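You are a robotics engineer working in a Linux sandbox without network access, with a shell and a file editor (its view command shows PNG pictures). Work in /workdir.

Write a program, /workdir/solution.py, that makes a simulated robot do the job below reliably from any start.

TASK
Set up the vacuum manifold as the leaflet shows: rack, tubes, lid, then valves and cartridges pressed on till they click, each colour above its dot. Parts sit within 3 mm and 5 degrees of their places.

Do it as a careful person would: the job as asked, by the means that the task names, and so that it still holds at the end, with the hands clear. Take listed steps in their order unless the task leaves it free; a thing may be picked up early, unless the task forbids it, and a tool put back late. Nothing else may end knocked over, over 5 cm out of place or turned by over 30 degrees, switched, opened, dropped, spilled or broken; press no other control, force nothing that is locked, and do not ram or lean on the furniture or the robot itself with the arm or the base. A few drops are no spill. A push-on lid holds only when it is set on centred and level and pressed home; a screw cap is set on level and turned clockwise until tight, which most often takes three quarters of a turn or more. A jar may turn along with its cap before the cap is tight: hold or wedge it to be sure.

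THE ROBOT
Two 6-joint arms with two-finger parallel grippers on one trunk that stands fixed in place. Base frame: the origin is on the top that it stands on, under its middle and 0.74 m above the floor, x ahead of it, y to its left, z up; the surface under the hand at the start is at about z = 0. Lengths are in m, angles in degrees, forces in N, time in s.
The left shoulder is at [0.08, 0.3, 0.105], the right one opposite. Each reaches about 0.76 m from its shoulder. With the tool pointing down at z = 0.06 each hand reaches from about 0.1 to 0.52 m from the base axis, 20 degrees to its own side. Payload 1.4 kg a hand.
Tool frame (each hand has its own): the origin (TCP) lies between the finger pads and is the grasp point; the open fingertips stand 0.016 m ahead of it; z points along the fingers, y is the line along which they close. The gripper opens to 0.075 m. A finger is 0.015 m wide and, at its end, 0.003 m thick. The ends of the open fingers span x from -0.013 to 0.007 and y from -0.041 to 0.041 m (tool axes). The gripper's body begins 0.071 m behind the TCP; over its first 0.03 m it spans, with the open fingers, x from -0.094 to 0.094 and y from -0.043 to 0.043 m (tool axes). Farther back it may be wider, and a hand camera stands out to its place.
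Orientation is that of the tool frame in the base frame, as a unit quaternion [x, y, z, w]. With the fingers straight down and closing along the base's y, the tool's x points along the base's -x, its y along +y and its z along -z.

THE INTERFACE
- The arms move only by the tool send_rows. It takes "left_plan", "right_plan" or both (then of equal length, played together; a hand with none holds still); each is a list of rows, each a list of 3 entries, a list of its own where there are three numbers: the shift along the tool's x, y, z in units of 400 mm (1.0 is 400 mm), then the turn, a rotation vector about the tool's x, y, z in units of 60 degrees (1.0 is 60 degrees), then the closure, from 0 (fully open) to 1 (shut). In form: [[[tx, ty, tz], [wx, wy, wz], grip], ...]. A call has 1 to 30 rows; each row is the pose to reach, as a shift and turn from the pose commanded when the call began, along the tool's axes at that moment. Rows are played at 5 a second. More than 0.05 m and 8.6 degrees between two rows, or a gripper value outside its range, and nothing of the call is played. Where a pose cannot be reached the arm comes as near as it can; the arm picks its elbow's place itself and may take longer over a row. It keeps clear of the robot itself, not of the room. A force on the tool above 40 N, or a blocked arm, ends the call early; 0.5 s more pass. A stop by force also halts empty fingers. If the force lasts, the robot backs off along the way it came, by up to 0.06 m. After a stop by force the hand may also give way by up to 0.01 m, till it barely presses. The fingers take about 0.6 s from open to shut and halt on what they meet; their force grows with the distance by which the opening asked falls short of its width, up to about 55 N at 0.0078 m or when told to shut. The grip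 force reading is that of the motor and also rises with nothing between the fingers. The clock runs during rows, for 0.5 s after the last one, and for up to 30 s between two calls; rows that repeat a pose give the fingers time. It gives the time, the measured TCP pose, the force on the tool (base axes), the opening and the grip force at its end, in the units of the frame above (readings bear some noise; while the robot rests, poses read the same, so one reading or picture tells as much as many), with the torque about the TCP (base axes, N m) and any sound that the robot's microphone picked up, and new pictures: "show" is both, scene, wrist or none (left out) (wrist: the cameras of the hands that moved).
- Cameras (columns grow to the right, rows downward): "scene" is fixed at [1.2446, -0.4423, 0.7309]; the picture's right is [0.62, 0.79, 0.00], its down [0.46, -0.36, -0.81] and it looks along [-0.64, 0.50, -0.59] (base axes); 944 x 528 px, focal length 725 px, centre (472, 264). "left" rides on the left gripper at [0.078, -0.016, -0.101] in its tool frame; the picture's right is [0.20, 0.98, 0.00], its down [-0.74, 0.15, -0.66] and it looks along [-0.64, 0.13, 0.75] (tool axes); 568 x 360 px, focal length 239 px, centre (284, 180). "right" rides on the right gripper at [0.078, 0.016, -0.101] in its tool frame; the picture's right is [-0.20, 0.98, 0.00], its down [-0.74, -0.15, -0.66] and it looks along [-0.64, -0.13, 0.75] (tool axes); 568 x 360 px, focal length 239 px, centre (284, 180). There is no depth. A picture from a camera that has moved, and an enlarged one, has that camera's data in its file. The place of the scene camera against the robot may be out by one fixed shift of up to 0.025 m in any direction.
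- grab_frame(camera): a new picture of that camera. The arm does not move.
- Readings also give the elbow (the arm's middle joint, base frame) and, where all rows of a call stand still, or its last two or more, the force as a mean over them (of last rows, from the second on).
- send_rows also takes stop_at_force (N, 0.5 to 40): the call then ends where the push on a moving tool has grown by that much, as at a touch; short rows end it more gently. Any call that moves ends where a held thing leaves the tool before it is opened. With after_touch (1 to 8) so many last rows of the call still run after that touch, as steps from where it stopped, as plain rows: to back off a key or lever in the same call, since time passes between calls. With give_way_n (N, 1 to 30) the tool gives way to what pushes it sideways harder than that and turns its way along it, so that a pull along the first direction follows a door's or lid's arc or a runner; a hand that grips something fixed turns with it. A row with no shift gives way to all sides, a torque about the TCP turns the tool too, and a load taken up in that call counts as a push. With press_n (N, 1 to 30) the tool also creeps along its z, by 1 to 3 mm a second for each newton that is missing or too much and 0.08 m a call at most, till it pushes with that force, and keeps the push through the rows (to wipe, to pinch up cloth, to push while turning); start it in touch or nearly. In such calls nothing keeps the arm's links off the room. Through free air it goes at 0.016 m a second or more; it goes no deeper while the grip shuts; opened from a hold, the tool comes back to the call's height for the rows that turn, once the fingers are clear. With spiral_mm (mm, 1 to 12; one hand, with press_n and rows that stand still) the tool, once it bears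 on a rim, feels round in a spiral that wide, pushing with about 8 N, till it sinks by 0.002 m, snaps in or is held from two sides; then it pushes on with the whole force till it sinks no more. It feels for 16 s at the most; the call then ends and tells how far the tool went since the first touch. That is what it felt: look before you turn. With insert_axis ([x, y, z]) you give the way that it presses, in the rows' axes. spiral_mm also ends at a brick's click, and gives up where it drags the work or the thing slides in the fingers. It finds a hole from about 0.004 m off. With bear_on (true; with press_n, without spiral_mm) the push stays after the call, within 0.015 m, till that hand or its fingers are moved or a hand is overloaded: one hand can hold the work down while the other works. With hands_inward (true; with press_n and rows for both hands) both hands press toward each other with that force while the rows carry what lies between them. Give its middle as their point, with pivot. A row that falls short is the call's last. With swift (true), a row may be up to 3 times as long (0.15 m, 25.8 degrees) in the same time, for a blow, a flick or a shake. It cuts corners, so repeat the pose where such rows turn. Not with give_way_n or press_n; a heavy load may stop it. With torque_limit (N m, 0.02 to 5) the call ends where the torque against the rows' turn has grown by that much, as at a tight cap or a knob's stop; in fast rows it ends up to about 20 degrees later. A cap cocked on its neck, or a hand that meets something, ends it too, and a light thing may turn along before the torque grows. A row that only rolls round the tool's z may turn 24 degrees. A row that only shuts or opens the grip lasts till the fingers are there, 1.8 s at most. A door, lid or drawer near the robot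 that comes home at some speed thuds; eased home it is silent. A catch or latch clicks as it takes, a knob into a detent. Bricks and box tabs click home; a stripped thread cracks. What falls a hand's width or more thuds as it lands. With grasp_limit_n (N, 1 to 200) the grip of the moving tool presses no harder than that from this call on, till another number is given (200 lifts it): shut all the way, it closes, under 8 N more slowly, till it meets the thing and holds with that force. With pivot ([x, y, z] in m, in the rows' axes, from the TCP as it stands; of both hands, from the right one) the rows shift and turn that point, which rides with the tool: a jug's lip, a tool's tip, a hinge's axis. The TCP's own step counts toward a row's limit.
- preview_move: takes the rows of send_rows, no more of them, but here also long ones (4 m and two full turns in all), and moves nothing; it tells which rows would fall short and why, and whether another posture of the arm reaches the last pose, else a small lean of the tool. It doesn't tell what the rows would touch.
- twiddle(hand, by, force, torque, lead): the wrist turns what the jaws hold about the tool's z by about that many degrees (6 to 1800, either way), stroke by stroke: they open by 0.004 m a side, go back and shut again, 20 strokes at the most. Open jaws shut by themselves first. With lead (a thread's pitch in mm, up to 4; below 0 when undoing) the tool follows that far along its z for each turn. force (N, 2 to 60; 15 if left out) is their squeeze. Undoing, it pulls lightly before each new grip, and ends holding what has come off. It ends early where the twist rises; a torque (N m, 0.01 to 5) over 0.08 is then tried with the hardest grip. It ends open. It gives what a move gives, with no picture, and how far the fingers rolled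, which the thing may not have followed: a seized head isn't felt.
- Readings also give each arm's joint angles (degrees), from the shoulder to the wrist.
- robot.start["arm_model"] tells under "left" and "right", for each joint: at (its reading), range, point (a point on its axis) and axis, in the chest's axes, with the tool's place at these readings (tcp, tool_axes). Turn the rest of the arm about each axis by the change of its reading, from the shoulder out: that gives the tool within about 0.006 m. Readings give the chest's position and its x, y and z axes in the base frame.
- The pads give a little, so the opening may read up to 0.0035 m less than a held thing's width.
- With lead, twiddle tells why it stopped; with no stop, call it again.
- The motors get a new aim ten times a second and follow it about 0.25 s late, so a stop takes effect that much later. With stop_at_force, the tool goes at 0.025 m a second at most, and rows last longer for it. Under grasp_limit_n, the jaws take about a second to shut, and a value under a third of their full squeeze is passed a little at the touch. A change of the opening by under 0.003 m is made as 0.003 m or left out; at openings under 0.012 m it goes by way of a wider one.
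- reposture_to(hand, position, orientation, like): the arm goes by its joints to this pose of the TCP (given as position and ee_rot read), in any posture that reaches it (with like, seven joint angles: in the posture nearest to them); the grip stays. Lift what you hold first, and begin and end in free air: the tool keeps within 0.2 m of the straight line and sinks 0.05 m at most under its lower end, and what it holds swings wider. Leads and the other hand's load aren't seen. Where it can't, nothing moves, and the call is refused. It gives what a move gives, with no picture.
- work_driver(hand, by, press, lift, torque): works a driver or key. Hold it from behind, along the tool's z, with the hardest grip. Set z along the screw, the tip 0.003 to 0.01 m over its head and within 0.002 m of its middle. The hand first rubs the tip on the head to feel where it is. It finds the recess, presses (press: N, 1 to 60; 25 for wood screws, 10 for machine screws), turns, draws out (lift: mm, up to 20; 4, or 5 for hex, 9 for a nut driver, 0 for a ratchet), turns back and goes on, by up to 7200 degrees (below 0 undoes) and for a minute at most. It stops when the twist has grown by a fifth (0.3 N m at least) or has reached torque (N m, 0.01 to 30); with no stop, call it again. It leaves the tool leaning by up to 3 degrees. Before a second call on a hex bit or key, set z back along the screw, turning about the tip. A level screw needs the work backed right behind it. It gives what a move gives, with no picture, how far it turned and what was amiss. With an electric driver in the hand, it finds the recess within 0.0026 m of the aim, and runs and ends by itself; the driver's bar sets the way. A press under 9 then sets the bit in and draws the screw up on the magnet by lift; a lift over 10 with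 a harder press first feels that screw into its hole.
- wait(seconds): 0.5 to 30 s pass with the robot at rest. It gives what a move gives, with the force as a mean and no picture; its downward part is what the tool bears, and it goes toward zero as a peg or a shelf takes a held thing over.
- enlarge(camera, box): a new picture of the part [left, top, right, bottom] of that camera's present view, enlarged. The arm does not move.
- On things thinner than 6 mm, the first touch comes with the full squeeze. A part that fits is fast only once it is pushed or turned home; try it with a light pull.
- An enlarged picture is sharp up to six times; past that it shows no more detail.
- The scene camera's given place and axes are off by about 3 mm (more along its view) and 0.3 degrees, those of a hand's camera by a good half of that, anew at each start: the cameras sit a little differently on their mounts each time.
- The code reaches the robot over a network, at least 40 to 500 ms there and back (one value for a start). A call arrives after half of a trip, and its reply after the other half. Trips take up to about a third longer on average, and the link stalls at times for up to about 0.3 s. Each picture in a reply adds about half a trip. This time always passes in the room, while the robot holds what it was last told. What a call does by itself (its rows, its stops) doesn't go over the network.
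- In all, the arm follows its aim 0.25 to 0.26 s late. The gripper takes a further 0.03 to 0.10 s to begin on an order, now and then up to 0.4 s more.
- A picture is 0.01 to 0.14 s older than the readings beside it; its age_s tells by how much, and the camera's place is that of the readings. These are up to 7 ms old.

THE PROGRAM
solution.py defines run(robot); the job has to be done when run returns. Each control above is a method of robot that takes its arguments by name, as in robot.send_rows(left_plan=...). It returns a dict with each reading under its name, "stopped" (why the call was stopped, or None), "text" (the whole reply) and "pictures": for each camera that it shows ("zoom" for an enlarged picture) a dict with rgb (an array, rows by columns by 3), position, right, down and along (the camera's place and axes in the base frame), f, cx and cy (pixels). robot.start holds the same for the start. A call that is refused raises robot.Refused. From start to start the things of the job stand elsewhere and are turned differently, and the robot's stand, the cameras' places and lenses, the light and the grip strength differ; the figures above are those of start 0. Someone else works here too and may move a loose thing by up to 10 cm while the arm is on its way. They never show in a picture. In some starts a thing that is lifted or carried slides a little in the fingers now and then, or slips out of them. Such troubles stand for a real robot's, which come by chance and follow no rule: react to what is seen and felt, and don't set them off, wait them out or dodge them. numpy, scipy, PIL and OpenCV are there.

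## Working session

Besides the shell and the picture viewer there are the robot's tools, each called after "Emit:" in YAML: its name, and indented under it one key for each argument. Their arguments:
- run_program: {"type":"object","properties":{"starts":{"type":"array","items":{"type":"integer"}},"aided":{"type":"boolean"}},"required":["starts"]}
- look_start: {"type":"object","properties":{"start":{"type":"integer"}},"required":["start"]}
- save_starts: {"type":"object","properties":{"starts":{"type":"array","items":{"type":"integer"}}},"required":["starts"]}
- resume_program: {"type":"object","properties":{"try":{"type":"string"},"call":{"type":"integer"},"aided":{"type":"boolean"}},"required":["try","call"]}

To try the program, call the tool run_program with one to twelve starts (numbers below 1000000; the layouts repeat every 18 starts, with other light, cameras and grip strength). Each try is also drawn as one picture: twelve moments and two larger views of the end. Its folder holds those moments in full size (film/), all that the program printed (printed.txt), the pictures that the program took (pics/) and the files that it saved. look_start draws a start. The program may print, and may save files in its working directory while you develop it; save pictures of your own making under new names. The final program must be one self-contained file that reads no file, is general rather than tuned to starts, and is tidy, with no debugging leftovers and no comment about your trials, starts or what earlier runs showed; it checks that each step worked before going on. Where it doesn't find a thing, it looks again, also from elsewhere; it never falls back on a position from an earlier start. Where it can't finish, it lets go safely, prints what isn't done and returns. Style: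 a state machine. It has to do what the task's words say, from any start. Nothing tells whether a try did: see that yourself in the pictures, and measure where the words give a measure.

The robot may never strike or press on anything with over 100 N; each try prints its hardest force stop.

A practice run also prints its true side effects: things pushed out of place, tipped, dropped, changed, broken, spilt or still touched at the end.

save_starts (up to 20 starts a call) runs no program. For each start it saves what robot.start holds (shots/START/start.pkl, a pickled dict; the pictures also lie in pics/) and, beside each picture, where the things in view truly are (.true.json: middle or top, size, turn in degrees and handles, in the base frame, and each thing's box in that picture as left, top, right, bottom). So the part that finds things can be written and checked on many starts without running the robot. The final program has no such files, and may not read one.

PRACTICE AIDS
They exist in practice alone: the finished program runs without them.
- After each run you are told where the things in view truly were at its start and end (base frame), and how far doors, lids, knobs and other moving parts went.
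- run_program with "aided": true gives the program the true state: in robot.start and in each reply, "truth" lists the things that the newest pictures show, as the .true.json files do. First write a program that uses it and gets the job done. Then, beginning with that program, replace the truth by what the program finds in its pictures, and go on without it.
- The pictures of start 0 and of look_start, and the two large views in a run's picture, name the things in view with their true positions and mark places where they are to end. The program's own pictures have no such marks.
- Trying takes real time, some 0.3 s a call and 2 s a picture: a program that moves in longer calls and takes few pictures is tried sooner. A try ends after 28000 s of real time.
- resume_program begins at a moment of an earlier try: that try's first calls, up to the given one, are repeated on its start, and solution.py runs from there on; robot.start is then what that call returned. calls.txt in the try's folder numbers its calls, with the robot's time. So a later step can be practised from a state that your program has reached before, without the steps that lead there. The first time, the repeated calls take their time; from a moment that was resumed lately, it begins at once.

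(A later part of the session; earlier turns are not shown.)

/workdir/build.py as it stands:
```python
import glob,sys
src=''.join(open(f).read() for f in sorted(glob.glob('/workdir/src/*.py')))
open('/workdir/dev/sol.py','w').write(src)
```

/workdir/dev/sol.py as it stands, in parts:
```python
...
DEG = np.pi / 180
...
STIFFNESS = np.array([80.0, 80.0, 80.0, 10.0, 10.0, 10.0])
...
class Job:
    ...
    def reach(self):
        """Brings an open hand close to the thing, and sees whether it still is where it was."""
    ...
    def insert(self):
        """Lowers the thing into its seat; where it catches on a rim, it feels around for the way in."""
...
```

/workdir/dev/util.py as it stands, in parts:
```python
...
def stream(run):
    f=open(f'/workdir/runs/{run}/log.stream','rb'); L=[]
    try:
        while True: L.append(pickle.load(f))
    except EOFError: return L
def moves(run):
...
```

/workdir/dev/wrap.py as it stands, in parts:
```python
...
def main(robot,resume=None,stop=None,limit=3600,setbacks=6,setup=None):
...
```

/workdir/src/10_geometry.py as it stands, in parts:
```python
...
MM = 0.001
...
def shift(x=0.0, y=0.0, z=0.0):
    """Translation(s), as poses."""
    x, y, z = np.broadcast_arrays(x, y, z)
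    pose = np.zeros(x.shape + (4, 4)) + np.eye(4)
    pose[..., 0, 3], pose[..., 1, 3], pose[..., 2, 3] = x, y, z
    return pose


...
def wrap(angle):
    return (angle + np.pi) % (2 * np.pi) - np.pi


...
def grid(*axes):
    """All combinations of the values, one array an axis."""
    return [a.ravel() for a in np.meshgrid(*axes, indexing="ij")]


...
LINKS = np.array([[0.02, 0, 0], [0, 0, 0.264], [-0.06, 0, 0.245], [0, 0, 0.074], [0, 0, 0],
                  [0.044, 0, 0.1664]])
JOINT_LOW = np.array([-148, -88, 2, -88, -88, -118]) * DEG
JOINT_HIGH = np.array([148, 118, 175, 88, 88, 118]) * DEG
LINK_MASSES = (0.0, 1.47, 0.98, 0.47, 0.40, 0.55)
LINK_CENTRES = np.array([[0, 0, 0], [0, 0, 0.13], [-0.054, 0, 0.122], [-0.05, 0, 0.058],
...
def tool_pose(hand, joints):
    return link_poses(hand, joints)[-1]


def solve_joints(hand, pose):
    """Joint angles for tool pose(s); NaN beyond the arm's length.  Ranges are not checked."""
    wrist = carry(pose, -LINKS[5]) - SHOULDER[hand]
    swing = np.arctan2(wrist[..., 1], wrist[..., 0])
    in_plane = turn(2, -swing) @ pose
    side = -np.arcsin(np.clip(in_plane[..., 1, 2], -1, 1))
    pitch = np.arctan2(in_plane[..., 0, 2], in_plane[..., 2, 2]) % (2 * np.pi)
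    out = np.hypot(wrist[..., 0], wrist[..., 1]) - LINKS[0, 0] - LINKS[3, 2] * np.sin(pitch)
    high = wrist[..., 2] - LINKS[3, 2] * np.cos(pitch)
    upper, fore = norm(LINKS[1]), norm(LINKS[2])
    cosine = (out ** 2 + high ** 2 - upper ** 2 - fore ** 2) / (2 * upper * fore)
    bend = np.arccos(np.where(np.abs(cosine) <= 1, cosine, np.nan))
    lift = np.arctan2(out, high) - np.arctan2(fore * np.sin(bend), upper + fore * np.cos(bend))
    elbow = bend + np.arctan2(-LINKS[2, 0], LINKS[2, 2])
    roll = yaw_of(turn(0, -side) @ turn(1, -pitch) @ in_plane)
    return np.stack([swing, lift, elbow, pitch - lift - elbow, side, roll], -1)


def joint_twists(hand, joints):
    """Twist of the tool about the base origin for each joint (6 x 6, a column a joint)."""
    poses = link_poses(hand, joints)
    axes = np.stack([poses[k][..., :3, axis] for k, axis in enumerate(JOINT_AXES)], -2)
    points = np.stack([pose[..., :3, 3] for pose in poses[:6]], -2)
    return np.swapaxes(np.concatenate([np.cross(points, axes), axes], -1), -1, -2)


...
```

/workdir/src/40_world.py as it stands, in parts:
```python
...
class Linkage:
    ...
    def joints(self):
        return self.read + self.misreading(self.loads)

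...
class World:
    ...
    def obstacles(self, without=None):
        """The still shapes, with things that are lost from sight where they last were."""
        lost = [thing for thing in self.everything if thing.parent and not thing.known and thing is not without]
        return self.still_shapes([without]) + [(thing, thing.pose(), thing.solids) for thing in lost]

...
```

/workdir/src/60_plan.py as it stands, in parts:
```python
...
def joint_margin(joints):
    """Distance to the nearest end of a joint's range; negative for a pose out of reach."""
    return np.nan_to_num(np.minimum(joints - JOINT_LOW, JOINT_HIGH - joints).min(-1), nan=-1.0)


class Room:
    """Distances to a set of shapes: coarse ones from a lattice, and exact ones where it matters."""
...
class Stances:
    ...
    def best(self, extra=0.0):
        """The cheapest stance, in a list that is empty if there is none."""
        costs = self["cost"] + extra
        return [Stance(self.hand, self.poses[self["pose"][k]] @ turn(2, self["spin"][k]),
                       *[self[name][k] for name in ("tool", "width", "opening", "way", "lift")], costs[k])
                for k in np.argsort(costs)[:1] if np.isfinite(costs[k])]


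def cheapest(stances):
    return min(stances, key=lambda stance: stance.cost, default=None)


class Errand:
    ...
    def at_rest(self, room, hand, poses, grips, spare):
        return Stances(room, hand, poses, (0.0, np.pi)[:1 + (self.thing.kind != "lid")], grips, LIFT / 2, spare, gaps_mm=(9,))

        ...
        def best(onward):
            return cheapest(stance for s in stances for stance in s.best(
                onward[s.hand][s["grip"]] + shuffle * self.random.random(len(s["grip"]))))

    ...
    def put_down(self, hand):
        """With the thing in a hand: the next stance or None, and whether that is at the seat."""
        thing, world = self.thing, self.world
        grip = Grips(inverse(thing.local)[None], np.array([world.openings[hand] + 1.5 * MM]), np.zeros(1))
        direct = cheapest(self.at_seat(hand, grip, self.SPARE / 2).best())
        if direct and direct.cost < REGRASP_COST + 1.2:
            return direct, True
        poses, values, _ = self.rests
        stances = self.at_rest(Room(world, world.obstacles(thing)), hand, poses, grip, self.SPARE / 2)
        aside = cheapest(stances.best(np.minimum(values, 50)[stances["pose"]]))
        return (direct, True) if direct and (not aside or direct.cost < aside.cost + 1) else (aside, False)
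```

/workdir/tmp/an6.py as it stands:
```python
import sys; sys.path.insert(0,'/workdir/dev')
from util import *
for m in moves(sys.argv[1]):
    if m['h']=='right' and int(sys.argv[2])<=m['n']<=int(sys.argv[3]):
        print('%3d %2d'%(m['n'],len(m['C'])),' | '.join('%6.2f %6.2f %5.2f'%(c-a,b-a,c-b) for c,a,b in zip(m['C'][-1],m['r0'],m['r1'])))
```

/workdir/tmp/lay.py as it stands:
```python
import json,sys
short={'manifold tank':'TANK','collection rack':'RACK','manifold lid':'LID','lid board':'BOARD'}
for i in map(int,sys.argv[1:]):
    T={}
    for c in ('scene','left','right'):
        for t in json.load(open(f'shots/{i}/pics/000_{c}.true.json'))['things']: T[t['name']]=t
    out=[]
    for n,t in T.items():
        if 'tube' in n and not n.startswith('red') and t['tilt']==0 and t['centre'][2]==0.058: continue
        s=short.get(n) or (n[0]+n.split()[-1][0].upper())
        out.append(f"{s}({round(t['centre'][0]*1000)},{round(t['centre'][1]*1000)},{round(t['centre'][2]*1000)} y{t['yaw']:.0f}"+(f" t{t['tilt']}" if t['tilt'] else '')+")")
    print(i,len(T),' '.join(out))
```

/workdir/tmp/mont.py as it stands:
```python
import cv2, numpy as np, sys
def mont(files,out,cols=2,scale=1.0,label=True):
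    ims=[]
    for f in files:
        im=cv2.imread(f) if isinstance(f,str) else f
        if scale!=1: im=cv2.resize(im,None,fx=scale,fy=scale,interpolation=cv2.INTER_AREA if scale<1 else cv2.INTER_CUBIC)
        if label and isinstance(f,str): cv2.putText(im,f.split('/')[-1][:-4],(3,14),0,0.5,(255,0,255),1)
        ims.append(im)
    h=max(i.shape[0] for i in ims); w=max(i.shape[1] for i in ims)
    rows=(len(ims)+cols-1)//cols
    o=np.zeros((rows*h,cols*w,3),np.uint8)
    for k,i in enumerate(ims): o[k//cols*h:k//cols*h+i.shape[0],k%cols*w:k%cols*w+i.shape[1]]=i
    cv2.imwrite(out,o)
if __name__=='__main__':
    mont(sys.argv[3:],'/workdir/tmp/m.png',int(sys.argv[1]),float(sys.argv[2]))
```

```bash
cd /workdir; python3 tmp/lay.py 0 1 2 3 4 5 6 7 8 9 10 11 12 13 14 15 16 17 | cut -c1-420; python3 tmp/an6.py 009_start14 234 268
```

```text
0 16 TANK(572,38,62 y178) RACK(550,172,57 y0) LID(550,295,35 y0) rT(315,79,58 y0) rV(254,-70,23 y129) rC(121,32,9 y-137 t87) yV(419,-91,15 y-178) yC(263,17,45 y0) gV(270,-14,16 y-1 t90) gC(315,17,45 y0) bV(492,-55,15 y156) bC(259,165,9 y-76 t87) BOARD(550,240,4 y0)
1 16 TANK(590,1,62 y-6) RACK(515,132,57 y178) LID(548,361,31 y-1 t7) rT(316,82,58 y0) rV(264,-42,27 y0) rC(347,-117,9 y-55 t88) yV(396,-119,8 y136 t90) yC(264,20,45 y0) gV(243,-98,15 y-78) gC(316,20,45 y0) bV(151,143,15 y-114) bC(257,223,9 y-68 t87) BOARD(550,240,4 y0)
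2 16 TANK(662,-51,62 y3) RACK(600,143,57 y109) LID(525,338,31 y172 t7) rT(316,82,58 y0) rV(280,-10,16 y4 t90) rC(123,56,9 y36 t87) yV(346,-101,8 y4 t90) yC(264,20,45 y0) gV(237,-89,15 y2) gC(316,20,45 y0) bV(334,262,15 y144) bC(152,102,9 y6 t87) BOARD(554,222,4 y-3)
3 16 TANK(637,49,62 y-2) RACK(550,172,57 y0) LID(440,329,31 y153 t3) rT(316,82,58 y0) rV(295,-88,15 y177) rC(131,139,9 y-21 t87) yV(346,-10,16 y174 t90) yC(264,20,45 y0) gV(212,-42,27 y0) gC(316,20,45 y0) bV(153,81,8 y-89 t90) bC(231,-124,9 y-2 t87) BOARD(550,240,4 y0)
4 16 TANK(605,26,62 y11) RACK(550,172,57 y0) LID(220,289,27 y-67) rT(316,82,58 y0) rV(270,-67,23 y104) rC(455,85,9 y-13 t87) yV(351,-9,23 y-126) yC(235,-11,21 y91 t77) gV(306,-85,15 y-51) gC(249,51,17 y86 t88) bV(159,43,15 y37) bC(375,-128,9 y-33 t87) BOARD(550,240,4 y0)
5 16 TANK(620,-28,62 y35) RACK(550,172,57 y0) LID(535,338,35 y16) rT(305,93,58 y0) rV(264,-111,8 y-21 t90) rC(141,-37,9 y-140 t87) yV(421,-54,15 y67) yC(253,31,45 y0) gV(207,-113,15 y161) gC(305,31,45 y0) bV(163,121,15 y25) bC(405,176,9 y150 t88) BOARD(550,240,4 y0)
6 16 TANK(629,9,62 y3) RACK(556,145,57 y-13) LID(514,315,31 y168 t3) rT(317,80,58 y0) rV(209,-72,23 y-139) rC(314,250,9 y57 t87) yV(363,-88,15 y-17) yC(265,17,45 y0) gV(280,-108,15 y68) gC(317,18,45 y0) bV(428,-120,15 y-180) bC(126,122,9 y-66 t87) BOARD(553,229,4 y-3)
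7 16 TANK(470,0,62 y0) RACK(459,147,57 y29) LID(470,322,35 y164) rT(216,82,58 y0) rV(190,-96,15 y67) rC(285,173,9 y-101 t88) yV(261,-105,15 y137) yC(126,44,17 y-91 t88) gV(167,-8,23 y-168) gC(216,20,45 y0) bV(320,106,15 y-96) bC(21,115,9 y65 t87) BOARD(450,240,4 y0)
8 16 TANK(613,-28,62 y110) RACK(550,172,57 y0) LID(531,315,35 y167) rT(316,82,58 y0) rV(264,-42,27 y0) rC(197,154,9 y-154 t87) yV(385,-97,15 y118) yC(264,20,45 y0) gV(308,-66,23 y43) gC(316,20,45 y0) bV(395,226,15 y25) bC(346,271,9 y-139 t87) BOARD(550,240,4 y0)
9 16 TANK(628,17,62 y2) RACK(550,172,57 y0) LID(427,331,31 y159 t3) rT(316,82,58 y0) rV(272,-100,8 y89 t90) rC(291,205,9 y178 t87) yV(410,-66,15 y137) yC(264,20,45 y0) gV(291,-85,9 y41 t96) gC(298,-12,22 y-63 t76) bV(412,149,15 y90) bC(213,201,9 y-132 t87) BOARD(550,240,4 y0)
10 16 TANK(570,0,62 y0) RACK(579,174,57 y124) LID(209,289,27 y74) rT(316,82,58 y0) rV(244,-68,23 y68) rC(173,-130,9 y-45 t87) yV(408,-45,9 y99 t98) yC(264,20,45 y0) gV(220,-100,15 y-169) gC(316,20,45 y0) bV(469,-99,15 y45) bC(431,71,9 y177 t88) BOARD(540,243,4 y-1)
11 16 TANK(605,-32,62 y-100) RACK(550,172,57 y0) LID(474,358,31 y175 t7) rT(316,82,58 y0) rV(243,-10,16 y180 t90) rC(470,70,9 y-168 t87) yV(435,-92,15 y172) yC(264,20,45 y0) gV(286,-97,15 y-82) gC(316,20,45 y0) bV(483,-119,15 y-35) bC(203,184,9 y35 t87) BOARD(550,240,4 y0)
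12 16 TANK(590,-49,62 y175) RACK(550,172,57 y0) LID(550,295,35 y0) rT(316,82,58 y0) rV(216,-105,15 y-24) rC(609,74,9 y20 t87) yV(369,-7,23 y-45) yC(264,20,45 y0) gV(265,-116,8 y1 t90) gC(280,44,17 y91 t88) bV(168,76,15 y-131) bC(389,152,9 y-111 t87) BOARD(550,240,4 y0)
13 16 TANK(584,2,62 y2) RACK(543,153,57 y-162) LID(385,338,31 y175 t3) rT(316,82,58 y0) rV(261,-73,23 y-3) rC(116,55,9 y166 t87) yV(433,-29,8 y106 t90) yC(264,20,45 y0) gV(219,-13,23 y43) gC(316,20,45 y0) bV(359,224,15 y-48) bC(158,-122,9 y151 t87) BOARD(536,259,4 y3)
14 16 TANK(632,-30,62 y-8) RACK(550,172,57 y0) LID(550,295,35 y0) rT(304,88,58 y4) rV(193,-89,8 y51 t90) rC(406,33,9 y4 t88) yV(365,-76,15 y175) yC(235,-36,28 y168 t90) gV(224,-114,15 y-51) gC(308,26,45 y4) bV(277,210,15 y84) bC(118,4,9 y4 t87) BOARD(550,240,4 y0)
15 16 TANK(629,2,62 y6) RACK(532,143,57 y-170) LID(542,341,35 y-158) rT(316,82,58 y0) rV(255,-98,15 y-49) rC(154,16,9 y-174 t87) yV(432,-56,15 y-67) yC(264,20,45 y0) gV(308,-101,15 y61) gC(316,20,45 y0) bV(308,240,15 y-117) bC(151,-101,9 y-94 t87) BOARD(550,240,4 y0)
16 16 TANK(590,7,62 y-6) RACK(573,135,57 y176) LID(500,326,31 y149 t3) rT(316,82,58 y0) rV(293,-99,15 y1) rC(439,-108,9 y94 t87) yV(337,-93,15 y135) yC(264,20,45 y0) gV(199,-118,8 y176 t90) gC(316,20,45 y0) bV(416,43,15 y-17) bC(123,66,9 y-35 t88) BOARD(550,240,4 y0)
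17 16 TANK(613,44,62 y4) RACK(545,172,57 y-1) LID(446,298,31 y178 t3) rT(316,82,58 y0) rV(276,-93,15 y-87) rC(207,-126,9 y142 t87) yV(431,-25,8 y-91 t90) yC(264,20,45 y0) gV(212,-42,27 y0) gC(316,20,45 y0) bV(292,222,15 y-141) bC(158,-117,9 y-24 t87) BOARD(546,240,4 y-1)
234 15  -1.30  -1.02 -0.28 |  17.40  17.53 -0.13 | -24.07 -25.68  1.60 |   7.40   7.84 -0.45 |  -0.03   0.36 -0.39 |   0.17   0.51 -0.34
239  5  -0.16   0.02 -0.18 |   7.10   8.71 -1.61 |   0.27  -3.26  3.53 |  -1.63  -0.00 -1.63 |   1.46   0.86  0.59 |  -0.24  -0.09 -0.15
240  5  -0.16   0.03 -0.20 |  -1.62  -0.61 -1.02 |   0.28  -0.49  0.77 |   1.84   1.68  0.16 |   0.32   0.04  0.27 |  -0.15  -0.01 -0.14
241  5  -0.16  -0.01 -0.15 |  -1.02  -0.17 -0.84 |   1.21   1.49 -0.28 |   0.16  -0.12  0.29 |   2.41   1.92  0.48 |   4.60   4.20  0.40
242  5  -0.15  -0.04 -0.11 |  -1.45  -0.97 -0.49 |  -0.28   1.41 -1.69 |   0.28  -0.22  0.50 |   0.32  -0.07  0.38 |   0.93   0.51  0.42
246  5  -0.11   0.03 -0.14 |  -1.17  -0.18 -0.99 |  -0.58   0.10 -0.68 |   0.42   0.44 -0.02 |   2.12   1.64  0.48 |   3.77   3.29  0.47
247  5  -0.14  -0.05 -0.09 |  -0.99   0.22 -1.21 |  -0.65  -1.35  0.70 |  -0.02   0.21 -0.23 |   1.34   0.70  0.64 |   2.76   2.40  0.37
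248  5  -0.09   0.01 -0.10 |   0.46   0.03  0.44 |   0.80   1.44 -0.64 |  -0.23  -0.22 -0.01 |   0.32  -0.02  0.34 |  -0.73  -0.69 -0.04
249  5  -0.10   0.03 -0.13 |  -1.27  -0.32 -0.95 |  -0.46  -0.58  0.11 |  -0.01  -0.04  0.03 |   0.32   0.08  0.24 |   1.17   0.68  0.49
253  5  -0.13  -0.03 -0.10 |   0.55   0.32  0.24 |   0.11  -1.00  1.11 |   0.03   0.44 -0.41 |   1.46   0.89  0.57 |   1.36   0.92  0.44
254  5  -0.10  -0.01 -0.09 |   0.64   1.13 -0.49 |   0.40  -2.35  2.76 |  -0.41   0.70 -1.11 |   0.32  -0.01  0.33 |   0.52   0.50  0.02
255  5  -0.09   0.06 -0.15 |  -0.50   0.24 -0.74 |   1.43   0.05  1.39 |   0.39   1.49 -1.10 |   0.32   0.11  0.22 |  -0.56  -0.12 -0.44
256  5  -0.15  -0.04 -0.11 |   0.35   0.48 -0.13 |   0.27   0.57 -0.29 |  -1.29  -0.67 -0.62 |   0.22  -0.08  0.29 |   0.45   0.11  0.33
260  5   0.47   0.50 -0.03 |  -1.43   0.09 -1.52 |  -0.29  -2.55  2.26 |  -0.42   0.83 -1.25 |   0.29   0.05  0.24 |  -0.92  -0.60 -0.32
261  5  -0.03  -0.08  0.05 |   0.60   1.13 -0.53 |   1.03  -1.86  2.89 |  -0.41   0.66 -1.08 |   1.35   0.84  0.51 |  -0.24  -0.02 -0.22
262  5   0.05   0.07 -0.02 |  -0.53  -0.04 -0.49 |   1.98   0.14  1.84 |  -0.41  -0.02 -0.39 |   0.32  -0.14  0.46 |   0.91   0.51  0.40
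263  5  -0.02   0.03 -0.05 |  -0.49   0.21 -0.70 |   2.01  -1.72  3.73 |  -0.38   0.88 -1.27 |   0.78   0.18  0.59 |   0.24   0.11  0.13
267  8   1.92   1.67  0.25 | -18.82 -16.60 -2.22 |  43.01  41.70  1.31 | -29.10 -27.56 -1.54 |   4.75   3.65  1.09 |  -1.72  -0.99 -0.72
268  7   0.32   0.07  0.25 |  -2.68  -1.57 -1.12 |  10.72   9.41  1.31 | -10.51  -9.19 -1.32 |   1.23   0.29  0.94 |  -0.69  -0.32 -0.37
```

```bash
cd /workdir; cat > tmp/an8.py <<'E'
import sys; sys.path.insert(0,'/workdir/dev')
from util import *
H=sys.argv[4] if len(sys.argv)>4 else 'right'
for m in moves(sys.argv[1]):
    if m['h']==H and int(sys.argv[2])<=m['n']<=int(sys.argv[3]):
        r=m['r']; q=m['r1']*DEG; p=tool_pose(H,q)[:3,3]; F=np.array(r[H+'_wrist_force']); T=np.array(r[H+'_wrist_torque'])
        tau=np.r_[F,T+np.cross(p,F)]@joint_twists(H,q); lag=-tau/STIFFNESS/DEG
        print('%3d %2d'%(m['n'],len(m['C'])),m['r1'][1:4].round(),' | '.join('%6.2f %5.2f %5.2f'%(b-a,c-b,l) for c,a,b,l in zip(m['C'][-1],m['r0'],m['r1'],lag)))
E
python3 tmp/an8.py 009_start14 1 338; python3 - <<'E'
import sys; sys.path.insert(0,'/workdir/dev')
from util import *
L=stream('009_start14')
t=0
for l in L:
    if 'time_s' in l['r']:
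        if l['name']=='reposture_to': print(l['n'],l['r']['time_s']-t)
        t=l['r']['time_s']
print(L[240]['r']['text'][:1500])
E
```

```text
  4 25 [-20. 115.  68.]  -0.53 -0.10  0.11 | -46.17 -0.46  0.04 |  41.28  0.57  0.33 | -13.52 -0.57  1.55 | -41.78 -0.84  0.22 |  97.29  0.14 -0.21
  9 13 [-2. 89. 70.] -16.88 -0.13 -0.69 |  18.06  0.35 -0.14 | -25.99 -0.63 -0.65 |   1.70  0.26 -2.81 |  -9.00 -0.66 -0.76 | -25.80 -0.49  0.73
 25 16 [  5. 100.  30.]   2.11  0.38 -0.02 |   7.12  0.70  0.42 |  11.81  1.08  0.36 | -39.88 -1.76  0.15 |  -7.50 -1.10  1.06 | -81.40 -1.84 -0.83
 26 16 [ 10. 110.  -3.]   1.80  0.22  0.37 |   5.36  0.47  0.57 |   9.59  0.69  0.51 | -33.11 -0.52  1.31 |  -6.27 -0.54 -0.21 | -66.30 -0.50 -0.04
 66  2 [ 11. 110.  -3.]   0.00  0.02 -0.43 |   0.05  0.27  0.14 |  -0.00  0.39  0.05 |   0.01 -0.44  0.04 |  -0.02 -0.48  1.01 |   0.00 -0.51 -0.15
 68 25 [ -9. 132.  -9.]  77.92  0.13  0.02 | -20.16 -0.55  0.24 |  21.55  0.32  0.60 |  -6.11 -0.61  2.23 |  68.75  0.53 -0.12 |  76.30  0.59  0.23
 71  5 [ -9. 132. -10.]   0.06  0.07  0.32 |   0.80  0.40  0.43 |  -0.01  0.32  0.22 |  -0.80 -1.27  0.36 |   0.42  0.31 -1.12 |  -0.21 -0.40 -0.04
 72  5 [ -9. 132. -11.]   0.04  0.03  0.23 |   0.02  0.29  0.21 |   0.02  0.30  0.18 |  -0.80 -0.51  0.46 |   0.38  0.05 -0.73 |   0.00 -0.24  0.38
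 73  9 [ -3. 138. -21.]   0.00  0.03 -0.16 |   5.24  0.33  0.22 |   6.21  0.21  0.12 | -10.09 -0.56  0.40 |  -0.70 -0.06  0.40 |   0.10  0.29  0.12
 74  5 [ -3. 138. -22.]   0.09 -0.06  0.06 |   0.01  0.32  0.34 |  -0.01  0.22  0.35 |  -0.71 -0.29  1.20 |   0.50  0.18  0.02 |  -0.00  0.24  0.21
 75  5 [ -3. 138. -21.]  -0.02 -0.04 -0.18 |  -0.01  0.33  0.17 |   0.02  0.20  0.11 |   0.31  0.47  0.50 |   0.01  0.38  0.61 |  -0.00  0.24  0.06
 76  2 [ -3. 138. -21.]  -0.02 -0.02  0.10 |  -0.02  0.34  0.19 |  -0.01  0.21  0.00 |  -0.00  0.48 -0.09 |   0.21  0.17 -0.34 |  -0.00  0.25  0.35
 77 10 [ -9. 130.  -8.]  -0.09 -0.11  0.29 |  -5.41 -0.71 -0.47 |  -8.26 -0.70 -0.74 |  13.61  0.62 -2.67 |  -0.12 -0.31 -0.92 |   0.01  0.21  0.37
 78 21 [ 17.  86. -14.] -22.53 -0.02 -0.19 |  25.98  1.29 -0.09 | -43.75 -1.58 -1.07 |  -6.02  1.39 -4.79 | -19.80  0.76  1.68 |  -3.60 -0.64 -0.54
 79 20 [50. 33. 30.] -21.65 -0.10 -0.09 |  32.61  0.26 -0.45 | -52.68  0.40 -0.81 |  44.28 -0.09 -6.38 |   6.39  0.60  0.82 |  -2.30 -0.21 -0.30
 84  5 [57. 32. 30.]   0.04 -0.15 -0.19 |   6.77 -0.62 -0.27 |  -0.88  1.19 -0.20 |  -0.57 -1.32 -0.89 |   0.00  0.30  0.44 |  -0.20 -0.28 -0.44
 85  5 [56. 33. 30.]  -0.02 -0.13 -0.04 |  -0.95 -1.13 -0.23 |   0.52 -0.21 -0.05 |   0.52  0.39  0.66 |  -0.01  0.31  0.22 |   0.00 -0.24 -0.01
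 86  5 [56. 33. 30.]  -0.02 -0.11  0.23 |  -0.05 -1.35  0.32 |   0.01 -0.22  1.03 |  -0.56 -0.52  9.42 |  -0.08 -0.37 -1.40 |  -0.01 -0.23  0.45
 87  5 [56. 33. 30.]   0.00 -0.11  0.23 |  -0.01 -1.47  0.25 |   0.40  0.13  0.94 |  -0.18 -0.29  8.72 |  -0.01 -0.46 -1.11 |   0.00 -0.24  0.29
 91  5 [55. 33. 29.]  -0.04 -0.07 -0.18 |  -0.49 -1.32 -0.31 |   0.12  0.01  0.08 |  -0.38 -0.42  2.33 |  -0.06 -0.24 -0.18 |  -0.28 -0.30 -0.23
 92  5 [55. 33. 29.]   0.03 -0.10  0.04 |  -0.01 -1.33 -0.12 |  -0.09  0.11  0.11 |   0.04 -0.46  1.66 |  -0.04 -0.49 -0.41 |   0.01 -0.25 -0.10
 93  5 [55. 33. 29.]  -0.02 -0.08 -0.37 |  -0.05 -1.04  0.32 |   0.11 -0.00  0.84 |  -0.04 -0.42  7.26 |   0.01 -0.32  0.02 |  -0.00 -0.25 -0.06
 94  5 [55. 34. 29.]  -0.01 -0.07  0.42 |   0.01 -1.05  0.27 |   0.33 -0.33  0.51 |  -0.19 -0.23  4.11 |  -0.09 -0.41 -1.37 |  -0.00 -0.24  0.27
 98  5 [55. 34. 29.]   0.07 -0.14  0.40 |  -0.19 -1.25  0.47 |   0.27 -0.60  1.14 |  -0.14 -0.55  9.62 |   0.15 -0.46 -1.40 |  -0.02 -0.37  0.35
 99  5 [55. 34. 29.]  -0.08 -0.06  0.07 |  -0.02 -1.07  0.67 |   0.21 -0.92  1.35 |  -0.34 -0.13 10.88 |  -0.06 -0.25 -0.93 |  -0.01 -0.47  0.06
100  5 [55. 34. 28.]   0.03 -0.09 -0.06 |   0.00 -1.42 -0.89 |   0.19 -0.80 -0.72 |  -0.12 -0.01 -3.38 |  -0.02 -0.55 -0.02 |   0.01 -0.25 -0.11
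101  5 [55. 34. 28.]   0.03 -0.12 -0.17 |  -0.09 -1.47  0.41 |  -0.47 -0.14  1.12 |   0.01 -0.02  9.74 |   0.06 -0.37 -0.37 |   0.01  0.40  0.34
105  5 [54. 35. 28.]  -0.02 -0.10  0.06 |  -0.76 -0.79 -0.54 |   1.19 -0.65 -0.44 |   0.03 -0.05 -2.07 |  -0.03 -0.27 -0.17 |   0.01  0.23  0.03
106  5 [54. 35. 28.]  -0.04 -0.06 -0.32 |   0.06  0.50 -0.14 |  -0.29 -0.32 -0.24 |  -0.07 -1.16 -1.93 |   0.05 -0.32  0.61 |   0.09  0.35 -0.33
107  5 [54. 35. 28.]  -0.02 -0.04  0.01 |   0.08  0.62 -0.52 |   0.03 -0.35 -0.64 |  -0.86 -0.27 -4.16 |  -0.27 -0.40 -0.02 |   0.02  0.22 -0.04
108  5 [54. 34. 28.]   0.07 -0.11 -0.61 |   0.13  0.48 -0.49 |  -0.36  1.02 -1.14 |   0.29 -0.56 -9.45 |   0.09 -0.39  1.75 |  -0.02  0.25 -0.40
112  7 [46. 58. 10.]  -0.04 -0.27  0.57 |  -8.05 -2.30  0.18 |  23.37  1.14  1.10 | -17.82 -2.12  7.18 |  -0.23 -0.62 -1.99 |   0.01  0.21  0.78
113  7 [46. 64.  3.]  -0.05 -0.22 -0.33 |  -0.15  1.19  1.12 |   6.10  1.37  0.69 |  -6.59 -2.37  1.89 |  -0.03 -0.75  0.67 |  -0.02  0.19 -0.44
114  1 [46. 64.  3.]   0.07 -0.07  0.02 |  -0.04 -0.16 -0.49 |  -0.02 -0.13 -0.68 |   0.01 -0.01 -3.33 |   0.07 -0.07  0.08 |   0.01 -0.01 -0.05
115  2 [46. 64.  3.]   0.01 -0.07  0.21 |  -0.00 -0.15  0.53 |  -0.01 -0.12  0.65 |  -0.00 -0.00  2.96 |  -0.00 -0.06 -0.50 |   0.00 -0.01  0.38
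116  9 [46. 53. 14.]  -0.00 -0.09 -0.08 |  -0.16  0.36  0.17 | -10.99  0.60 -0.32 |  10.23  0.17 -2.92 |  -0.01 -0.07  0.67 |   0.00 -0.02 -0.04
120  2 [46. 53. 14.]   0.02 -0.10  0.01 |   0.02  0.34 -0.04 |  -0.04  0.64 -0.35 |   0.02  0.15 -2.43 |  -0.01 -0.06  0.37 |  -0.10  0.08  0.04
122 22 [  9. 108.   3.]  29.41  0.05  0.58 | -37.00 -0.81 -0.02 |  55.54  0.37  0.37 | -10.69 -0.65  1.95 |   0.59 -0.26 -1.79 |  -0.30 -0.44  0.27
125  9 [ 11. 116.  -7.]   0.11  0.11  0.23 |   2.29  0.71  0.78 |   7.74  0.28  0.47 | -10.52 -0.58  1.27 |   0.32  0.29 -0.34 |   0.09 -0.35  0.08
126  5 [ 11. 116.  -8.]   0.01  0.11 -0.11 |   0.31  0.59  0.16 |  -0.00  0.28 -0.09 |  -0.42 -0.34 -0.65 |  -0.00  0.29  0.53 |  -0.50 -0.08 -0.35
127  5 [ 12. 116.  -8.]   0.02  0.08  0.04 |   0.25  0.42  0.37 |  -0.04  0.32  0.24 |   0.02  0.52  0.90 |  -0.02  0.30  0.06 |   0.31  0.26  0.01
128  2 [ 12. 116.  -8.]   0.02  0.06  0.16 |  -0.00  0.42  0.50 |   0.01  0.31  0.17 |   0.01  0.51  0.25 |   0.09  0.21 -0.22 |   0.00  0.25  0.30
129 10 [  8. 108.   4.]  -0.20  0.02 -0.04 |  -3.57 -0.83 -0.22 |  -7.99 -0.82 -0.10 |  11.40  0.80 -0.09 |  -0.20 -0.24  0.02 |   0.00  0.21  0.17
130 16 [28. 67. 17.]  -9.43 -0.35 -0.30 |  20.02  0.86 -0.80 | -40.98 -0.68 -1.35 |  13.69  0.84 -7.30 |   4.76 -0.52  0.69 |  -4.02  0.67 -0.26
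131 15 [47. 31. 41.] -16.91 -0.17 -0.24 |  19.22  0.07 -0.05 | -36.54  1.88 -0.15 |  24.14 -0.91 -1.40 |  -1.73 -0.29  0.30 |   5.71  0.29  0.09
136  5 [54. 32. 41.]   0.03 -0.18 -0.02 |   6.72  0.23 -0.71 |   0.92 -0.63 -0.83 |  -0.76 -0.34 -5.66 |  -0.01 -0.28 -0.15 |  -1.10 -0.16 -0.52
137  5 [53. 31. 42.]  -0.03 -0.14 -0.08 |  -0.68 -1.46  0.72 |  -0.36 -0.24  1.25 |   1.47 -0.75 10.29 |  -0.01 -0.27 -0.18 |  -0.20 -0.23 -0.06
138  5 [53. 31. 42.]   0.02 -0.15 -0.31 |   0.02 -1.43 -0.39 |  -0.68  0.45 -0.14 |  -0.38 -1.08  0.47 |   0.01 -0.28  0.61 |   0.10  0.42  0.11
139  5 [54. 29. 41.]   0.01 -0.17 -0.51 |   0.63  0.00 -0.59 |  -1.49  1.79 -1.00 |  -0.23 -0.70 -8.41 |   0.08 -0.36  0.98 |   0.30  0.16 -0.24
143  5 [54. 30. 42.]   0.01 -0.17  0.38 |   0.04 -0.04 -0.63 |   1.13  0.16 -0.98 |   0.21 -0.66 -8.02 |  -0.01 -0.29 -0.57 |  -0.20 -0.30 -0.55
144  5 [54. 30. 41.]  -0.09 -0.07 -0.24 |  -0.42 -1.10 -1.15 |  -0.04  0.21 -1.11 |  -0.37 -0.34 -6.64 |  -0.13 -0.16  0.40 |  -0.09 -0.31 -0.55
145  5 [54. 30. 41.]   0.07 -0.15 -0.09 |   0.12  0.31 -0.56 |  -0.44  0.99 -1.09 |   0.11 -0.45 -9.59 |   0.17 -0.33  0.39 |   0.28  0.27 -0.31
146  5 [54. 30. 41.]  -0.08 -0.06 -0.30 |   0.01  0.41 -0.66 |  -0.00  0.92 -1.02 |  -0.01 -0.44 -8.27 |  -0.14 -0.16  0.64 |   0.01 -0.35 -0.76
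150  5 [54. 29. 42.]   0.02 -0.09 -0.07 |   0.44 -0.03 -0.92 |  -0.79  2.00 -1.44 |   0.65 -1.09 -11.87 |   0.05 -0.21  0.31 |  -0.11 -0.29 -0.49
151  5 [54. 29. 42.]   0.02 -0.11  0.31 |   0.08 -0.11  0.17 |   0.03  1.14  0.18 |   0.24 -0.69  1.15 |   0.08 -0.29 -0.51 |   0.01 -0.25  0.15
152  5 [55. 28. 42.]  -0.04 -0.07  0.11 |   0.61 -0.12 -0.02 |  -1.31  1.61 -0.16 |   0.13 -0.59 -1.77 |  -0.06 -0.23 -0.39 |   0.09  0.30 -0.01
153  5 [55. 27. 44.]   0.03 -0.10  0.15 |   0.12 -0.24 -0.74 |  -0.43  1.71 -1.13 |   1.25 -0.69 -9.40 |   0.01 -0.24 -0.20 |   0.10  0.35  0.03
157  5 [55. 28. 43.]  -0.00 -0.10 -0.46 |  -0.16  0.67  0.72 |   0.65 -0.35  0.74 |  -0.53 -0.48  4.76 |   0.01 -0.25  0.90 |   0.20  0.32  0.13
158  5 [55. 30. 42.]   0.01 -0.11  0.05 |   0.00  0.67 -0.13 |   1.90 -0.57 -0.22 |  -1.10  0.05 -1.86 |  -0.01 -0.24 -0.13 |   0.00  0.38  0.14
159  5 [54. 29. 42.]  -0.04 -0.06 -0.16 |  -0.70 -1.38  0.58 |  -0.25 -0.32  1.10 |  -0.16 -0.36  9.58 |   0.03 -0.28  0.03 |  -0.01  0.25  0.05
160  5 [54. 31. 42.]   0.04 -0.11 -0.11 |  -0.12 -0.96 -0.45 |   1.45 -0.45 -0.17 |  -0.33 -0.25  0.52 |  -0.06 -0.22  0.13 |   0.32  0.37 -0.10
164  4 [41. 62. 18.]  -0.17 -0.28  0.36 | -13.38 -2.03  0.06 |  31.41  1.17  1.00 | -23.30 -1.99  6.99 |  -0.15 -0.91 -1.21 |   0.41  0.51  0.81
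165  7 [41. 69. 11.]   0.02 -0.16  0.20 |   0.10  0.92  1.09 |   6.63  1.09  0.90 |  -7.20 -1.81  2.98 |   0.08 -0.38 -0.69 |  -0.02  0.65  0.26
166  1 [41. 69. 11.]   0.03 -0.03 -0.06 |  -0.04 -0.16  0.01 |  -0.01 -0.14  0.18 |   0.02 -0.02  1.11 |   0.10 -0.10  0.00 |   0.00 -0.00  0.36
167  2 [41. 69. 11.]   0.04 -0.07  0.18 |  -0.02 -0.14  0.46 |   0.01 -0.14  0.60 |  -0.17  0.15  2.78 |  -0.24  0.14 -0.21 |   0.11 -0.11  0.31
168  9 [41. 59. 20.]  -0.03 -0.07 -0.29 |   0.01  0.11 -0.52 | -10.07 -0.30 -1.29 |   9.43  0.73 -8.18 |  -0.08  0.19  0.70 |  -0.11 -0.02 -0.28
181 26 [-35. 105.  69.] -39.00 -0.43  0.06 | -75.60  0.09  0.01 |  46.57 -0.03 -0.35 |  48.96  0.76 -2.41 |   5.69  0.08 -0.41 |   2.90 -0.00  0.12
184 18 [-31. 116.  24.]  50.06  0.10 -0.06 |   3.67  0.35  0.24 |  11.31  0.59  0.41 | -45.87 -0.95  1.28 |  -7.33 -0.36  0.10 |  32.00  0.42 -0.07
225 16 [  7. 102.  22.]  21.30  0.45  0.11 |  38.33  0.72 -0.61 | -14.40 -1.07 -1.40 |  -1.07 -0.49 -7.35 |   4.05  0.58 -0.12 | -33.81 -0.14 -0.10
228  5 [  7. 102.  22.]   0.13  0.37  0.17 |  -0.00  0.42 -0.04 |  -0.06 -0.56 -0.54 |  -0.44 -0.59 -3.47 |  -0.02  0.32 -0.22 |   0.00 -0.15 -0.13
229  9 [  9. 110.  13.]   0.62  0.15  0.13 |   2.00  0.42  0.36 |   7.89  0.36  0.06 |  -9.08 -0.79 -0.62 |   0.92  0.27 -0.24 |  -0.01 -0.19 -0.03
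230  5 [  9. 110.  12.]   0.01  0.15  0.10 |  -0.02  0.44  0.14 |   0.03  0.28  0.12 |  -0.73 -0.54  0.10 |  -0.00  0.50 -0.24 |   0.00 -0.19  0.14
231  2 [  9. 110.  12.]  -0.04  0.18 -0.09 |   0.01  0.43  0.79 |   0.03  0.25  0.81 |  -0.06 -0.48  2.33 |   0.01  0.48  0.52 |  -0.00 -0.19 -0.18
232 10 [  7. 101.  23.]  -0.28  0.00 -0.04 |  -1.91 -0.90 -0.58 |  -9.42 -0.92 -0.50 |  11.07  0.99 -1.28 |  -0.04 -0.35 -0.05 |  -0.09 -0.15 -0.22
233 16 [27. 53. 55.] -21.24 -0.28 -0.07 |  19.07  0.83 -0.67 | -48.13 -0.64 -1.16 |  32.04  0.94 -7.57 |  19.82  0.66  0.48 |  18.39  0.65  0.31
234 15 [44. 27. 63.]  -1.02 -0.28  0.22 |  17.53 -0.13  0.63 | -25.68  1.60  0.52 |   7.84 -0.45  2.66 |   0.36 -0.39 -0.59 |   0.51 -0.34 -0.19
239  5 [53. 25. 63.]   0.02 -0.18 -0.33 |   8.71 -1.61  1.29 |  -3.26  3.53  1.01 |  -0.00 -1.63  4.91 |   0.86  0.59  0.74 |  -0.09 -0.15 -0.39
240  5 [52. 24. 65.]   0.03 -0.20  0.13 |  -0.61 -1.02 -0.78 |  -0.49  0.77 -0.68 |   1.68  0.16 -3.92 |   0.04  0.27  0.01 |  -0.01 -0.14 -0.07
241  5 [52. 26. 64.]  -0.01 -0.15 -0.07 |  -0.17 -0.84 -0.23 |   1.49 -0.28  0.10 |  -0.12  0.29  2.67 |   1.92  0.48  0.43 |   4.20  0.40 -0.10
242  5 [51. 27. 64.]  -0.04 -0.11 -0.17 |  -0.97 -0.49  0.05 |   1.41 -1.69  0.21 |  -0.22  0.50  2.31 |  -0.07  0.38  0.59 |   0.51  0.42 -0.01
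246  5 [51. 27. 65.]   0.03 -0.14 -0.38 |  -0.18 -0.99  0.17 |   0.10 -0.68  0.69 |   0.44 -0.02  7.55 |   1.64  0.48  1.22 |   3.29  0.47 -0.55
247  5 [51. 26. 65.]  -0.05 -0.09 -0.43 |   0.22 -1.21  0.32 |  -1.35  0.70  0.60 |   0.21 -0.23  5.63 |   0.70  0.64  1.16 |   2.40  0.37 -0.33
248  5 [51. 27. 65.]   0.01 -0.10 -0.14 |   0.03  0.44 -0.81 |   1.44 -0.64 -0.90 |  -0.22 -0.01 -6.31 |  -0.02  0.34  0.58 |  -0.69 -0.04  0.24
249  5 [51. 27. 65.]   0.03 -0.13 -0.52 |  -0.32 -0.95  0.12 |  -0.58  0.11  0.60 |  -0.04  0.03  6.78 |   0.08  0.24  1.53 |   0.68  0.49 -0.77
253  5 [51. 26. 65.]  -0.03 -0.10  0.46 |   0.32  0.24 -0.62 |  -1.00  1.11 -0.99 |   0.44 -0.41 -8.75 |   0.89  0.57 -0.85 |   0.92  0.44  1.10
254  5 [52. 23. 66.]  -0.01 -0.09  0.29 |   1.13 -0.49 -0.08 |  -2.35  2.76 -0.48 |   0.70 -1.11 -5.84 |  -0.01  0.33 -1.03 |   0.50  0.02  0.87
255  5 [52. 23. 67.]   0.06 -0.15 -0.30 |   0.24 -0.74  0.23 |   0.05  1.39  0.26 |   1.49 -1.10  1.94 |   0.11  0.22  0.74 |  -0.12 -0.44 -0.45
256  5 [53. 24. 67.]  -0.04 -0.11  0.07 |   0.48 -0.13  0.19 |   0.57 -0.29  0.31 |  -0.67 -0.62  2.76 |  -0.08  0.29  0.04 |   0.11  0.33  0.10
260  5 [53. 21. 67.]   0.50 -0.03  0.30 |   0.09 -1.52  0.41 |  -2.55  2.26  0.28 |   0.83 -1.25  1.07 |   0.05  0.24 -0.66 |  -0.60 -0.32  0.13
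261  5 [54. 20. 68.]  -0.08  0.05  0.35 |   1.13 -0.53  0.28 |  -1.86  2.89  0.03 |   0.66 -1.08 -1.45 |   0.84  0.51 -1.01 |  -0.02 -0.22  0.12
262  5 [54. 20. 68.]   0.07 -0.02  0.13 |  -0.04 -0.49  0.65 |   0.14  1.84  0.61 |  -0.02 -0.39  4.09 |  -0.14  0.46 -0.22 |   0.51  0.40 -0.29
263  5 [54. 18. 69.]   0.03 -0.05 -0.30 |   0.21 -0.70  0.09 |  -1.72  3.73 -0.09 |   0.88 -1.27 -1.93 |   0.18  0.59  0.82 |   0.11  0.13  0.23
267  8 [38. 60. 41.]   1.67  0.25 -0.67 | -16.60 -2.22  0.48 |  41.70  1.31  1.35 | -27.56 -1.54  9.25 |   3.65  1.09  2.42 |  -0.99 -0.72 -1.15
268  7 [36. 69. 32.]   0.07  0.25 -0.71 |  -1.57 -1.12  0.86 |   9.41  1.31  1.43 |  -9.19 -1.32  7.32 |   0.29  0.94  2.40 |  -0.32 -0.37 -1.07
269  1 [36. 69. 32.]  -0.05  0.05 -0.09 |   0.03 -0.23  0.14 |   0.00 -0.15  0.24 |  -0.01  0.01  1.13 |   0.00 -0.00  0.39 |   0.10 -0.10 -0.29
270  2 [36. 69. 32.]  -0.04  0.08  0.10 |   0.01 -0.24 -0.24 |  -0.09 -0.07 -0.26 |   0.00  0.01 -1.19 |   0.12 -0.12 -0.21 |  -0.01 -0.10  0.29
271  9 [36. 58. 43.]   0.01  0.04  0.36 |   0.18  0.52 -0.91 | -11.58 -0.23 -1.56 |  10.60  0.27 -9.59 |  -0.07 -0.08 -0.84 |  -0.09 -0.04  0.96
284 27 [-35. 105.  70.] -51.75 -0.52 -0.11 | -71.31 -0.07  0.01 |  48.30 -0.03  0.07 |  26.61  0.79  0.68 | -28.76 -0.58  0.79 | -27.59 -0.57 -0.66
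287 25 [  4. 101.  30.]   7.25  0.19 -0.63 |  39.29  0.76 -0.43 |  -4.40 -1.20 -1.09 | -39.24  0.22 -4.96 | -56.94 -0.64  1.12 | -100.49 -0.55 -1.08
327  2 [  5. 100.  30.]   0.06  0.03  0.05 |   0.01  0.38 -0.37 |  -0.05 -0.28 -0.52 |   0.02  0.21 -2.07 |   0.02 -0.53 -0.63 |  -0.10 -0.25 -0.67
329 16 [ 2. 93. 29.]  43.54  0.37 -0.12 |  -2.84  0.93 -0.52 |  -6.79 -1.33 -1.02 |  -1.31 -0.82 -5.31 |  42.02  1.07  0.31 |  76.60  1.07 -0.32
330 15 [31. 89. 10.]  37.53  0.16  0.36 |  29.44  0.65  0.10 |  -4.29 -0.50 -0.54 | -18.61 -0.61 -3.65 |  41.35  0.33 -1.50 |  45.79  0.41  0.82
333  5 [32. 89. 11.]  -0.68 -0.15 -0.26 |   0.05  0.52 -0.03 |  -0.06 -0.43 -0.48 |   0.70  0.61 -2.70 |  -1.79 -0.32  0.26 |   1.70  0.46  0.42
334  9 [34. 96.  2.]  -0.32 -0.10  0.25 |   2.63  0.80 -0.05 |   6.94 -0.09 -0.57 |  -9.59 -0.46 -3.11 |  -1.13 -0.37 -1.35 |   0.11  0.13  0.81
335  5 [34. 96.  0.]  -0.01 -0.08 -0.14 |  -0.06  0.76  0.33 |   0.06 -0.15 -0.04 |  -1.39 -0.40 -0.87 |  -0.62 -0.23 -0.29 |   0.00  0.13  0.15
336  5 [34. 96.  0.]  -0.04 -0.05 -0.14 |   0.07  0.77 -0.09 |  -0.01 -0.14 -0.50 |  -0.00 -0.40 -2.51 |  -0.10 -0.12 -0.22 |  -0.70 -0.29  0.06
337  2 [34. 96. -0.]   0.06 -0.11  0.33 |  -0.01  0.79 -0.31 |  -0.10 -0.04 -0.65 |  -0.19 -0.21 -2.95 |   0.10 -0.22 -1.05 |  -0.00 -0.29  0.39
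338 10 [30. 90.  9.]  -0.13 -0.15  0.17 |  -3.88 -1.17 -0.81 |  -5.42 -1.03 -0.91 |   9.43  1.18 -3.45 |  -0.09 -0.33 -0.23 |  -0.20 -0.24 -0.08
1 5.0
3 0.9000000000000004
time_s: 440.3
left_position: [0.4376, 0.1711, 0.3755]
left_ee_rot: [0.618, -0.606, 0.499, 0.043]
left_wrist_force: [-1.2, -0.1, -1.8]
left_wrist_torque: [0.03, 0.04, 0.02]
left_gripper_width: 0.0347
left_grip_force: 0.0
left_joint angles: [-2.3, -1.6, 0.0, 79.5, 54.8, 47.2, 108.3]
left_elbow: [0.073, 0.3001, 0.3689]
right_position: [0.551, -0.0117, 0.1729]
right_ee_rot: [-0.101, 0.927, 0.006, 0.361]
right_wrist_force: [-1.7, -1.3, -2.3]
right_wrist_torque: [0.04, -0.01, -0.03]
right_gripper_width: 0.0149
right_grip_force: 27.3
right_joint angles: [34.5, 52.2, 0.0, 24.2, 64.6, 108.0, 15.6]
right_elbow: [0.248, -0.171, 0.2671]
right joints allow a turn about the tool's z of: [100.0, -130.0]
chest position: [0.0001, 0.0, 0.105]
chest axes: [[1.0, 0.0, 0.0], [0.0, 1.0, 0.0], [0.0, 0.0, 1.0]]
```

```bash
cd /workdir; python3 - <<'E'
import re
p='src/60_plan.py'; s=open(p).read()
s=s.replace('''    """Distance to the nearest end of a joint's range; negative for a pose out of reach."""
    return np.nan_to_num(np.minimum(joints - JOINT_LOW, JOINT_HIGH - joints).min(-1), nan=-1.0)
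''','''    """Distance to the nearest end of a joint's range, or to a stretched elbow; negative out of reach."""
    to_ends = np.minimum(joints - JOINT_LOW, JOINT_HIGH - joints).min(-1)
    return np.nan_to_num(np.minimum(to_ends, 0.4 * (joints[..., 2] - STRETCHED)), nan=-1.0)
''')
s=s.replace('''        stances = self.at_rest(Room(world, world.obstacles(thing)), hand, poses, grip, self.SPARE / 2)
        aside = cheapest(stances.best(np.minimum(values, 50)[stances["pose"]]))
''','''        rise, rest = grid(np.array([0, 3, 8]) * MM, np.arange(len(poses)))
        stances = self.at_rest(Room(world, world.obstacles(thing)), hand, shift(z=rise) @ poses[rest], grip, self.SPARE / 2)
        aside = cheapest(stances.best((np.minimum(values, 50)[rest] + 300 * rise)[stances["pose"]]))
''')
open(p,'w').write(s)
p='src/10_geometry.py'; s=open(p).read()
s=s.replace('''LINK_MASSES =''','''STRETCHED = np.arctan2(-LINKS[2, 0], LINKS[2, 2])
LINK_MASSES =''').replace("bend + np.arctan2(-LINKS[2, 0], LINKS[2, 2])","bend + STRETCHED")
open(p,'w').write(s)
E
python3 build.py; cat > solution.py <<'E'
import sys; sys.path.insert(0,'/workdir/dev')
import wrap
def run(robot): wrap.main(robot,resume=('009_start14',326),limit=700,setbacks=2)
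E
```

```text
(no output)
```

Emit:
resume_program:
  try: "009_start14"
  call: 326
  aided: true

```text
start 14: the program ran to its end; ended at 851 s after 135 calls; force stops 0; side effects: wj flow blue is still touched; picture: runs/010_start14/film.png
truly, at the start (base frame, m): manifold tank middle [0.632, -0.03, 0.062], turned -8.0 degrees; collection rack middle [0.55, 0.172, 0.057], turned 0.0 degrees; manifold lid middle [0.55, 0.295, 0.035], turned 0.0 degrees; red collection tube middle [0.304, 0.088, 0.058], turned 4.0 degrees; yellow collection tube middle [0.2, 0.081, 0.058], turned 4.0 degrees; green collection tube middle [0.356, 0.091, 0.058], turned 4.0 degrees; blue collection tube middle [0.252, 0.085, 0.058], turned 4.0 degrees; red flow valve middle [0.193, -0.089, 0.008], turned 51.0 degrees; red extraction cartridge middle [0.406, 0.033, 0.009], turned 4.0 degrees; yellow flow valve middle [0.365, -0.076, 0.015], turned 175.0 degrees; yellow extraction cartridge middle [0.235, -0.036, 0.028], turned 168.0 degrees; green flow valve middle [0.224, -0.114, 0.015], turned -51.0 degrees; green extraction cartridge middle [0.308, 0.026, 0.045], turned 4.0 degrees; blue flow valve middle [0.277, 0.21, 0.015], turned 84.0 degrees; blue extraction cartridge middle [0.118, 0.004, 0.009], turned 4.0 degrees; lid board middle [0.55, 0.24, 0.004], turned 0.0 degrees
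truly, at the end (base frame, m): manifold tank middle [0.626, -0.036, 0.062], turned -10.0 degrees; collection rack middle [0.603, -0.032, 0.061], turned -10.0 degrees; manifold lid middle [0.599, 0.068, 0.027], turned -12.0 degrees; red collection tube middle [0.538, -0.02, 0.067], turned -60.0 degrees; yellow collection tube middle [0.582, -0.028, 0.067], turned 69.0 degrees; green collection tube middle [0.625, -0.035, 0.067], turned -28.0 degrees; blue collection tube middle [0.668, -0.044, 0.067], turned -29.0 degrees; red flow valve middle [0.204, -0.206, 0.008], turned 100.0 degrees; red extraction cartridge middle [0.406, 0.033, 0.009], turned 4.0 degrees; yellow flow valve middle [0.329, -0.126, 0.008], turned 122.0 degrees; yellow extraction cartridge middle [0.167, -0.068, 0.028], turned -18.0 degrees; green flow valve middle [0.224, -0.122, 0.013], turned -45.0 degrees; green extraction cartridge middle [0.257, -0.014, 0.045], turned -11.0 degrees; blue flow valve middle [0.474, 0.146, 0.059], turned 68.0 degrees; blue extraction cartridge middle [0.098, 0.004, 0.009], turned 170.0 degrees; lid board middle [0.55, 0.24, 0.004], turned 0.0 degrees
truly, parts that move: spectrophotometer wavelength dial turns from 0 (shut) to 150 (open) degrees: -0 at the start, -0 to -0 on the way, -0 at the end
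Setback: the right arm stopped: stopped in row 13 (right hand): the arm was blocked; the commanded pose is now the measured one
Setback: the right arm stopped: stopped in row 15 (right hand): the arm was blocked (hand on something outside); the commanded pose is now the measured one
Setback: the right arm stopped: stopped in row 13 (right hand): the arm was blocked (hand on something outside); the commanded pose is now the measured one
```

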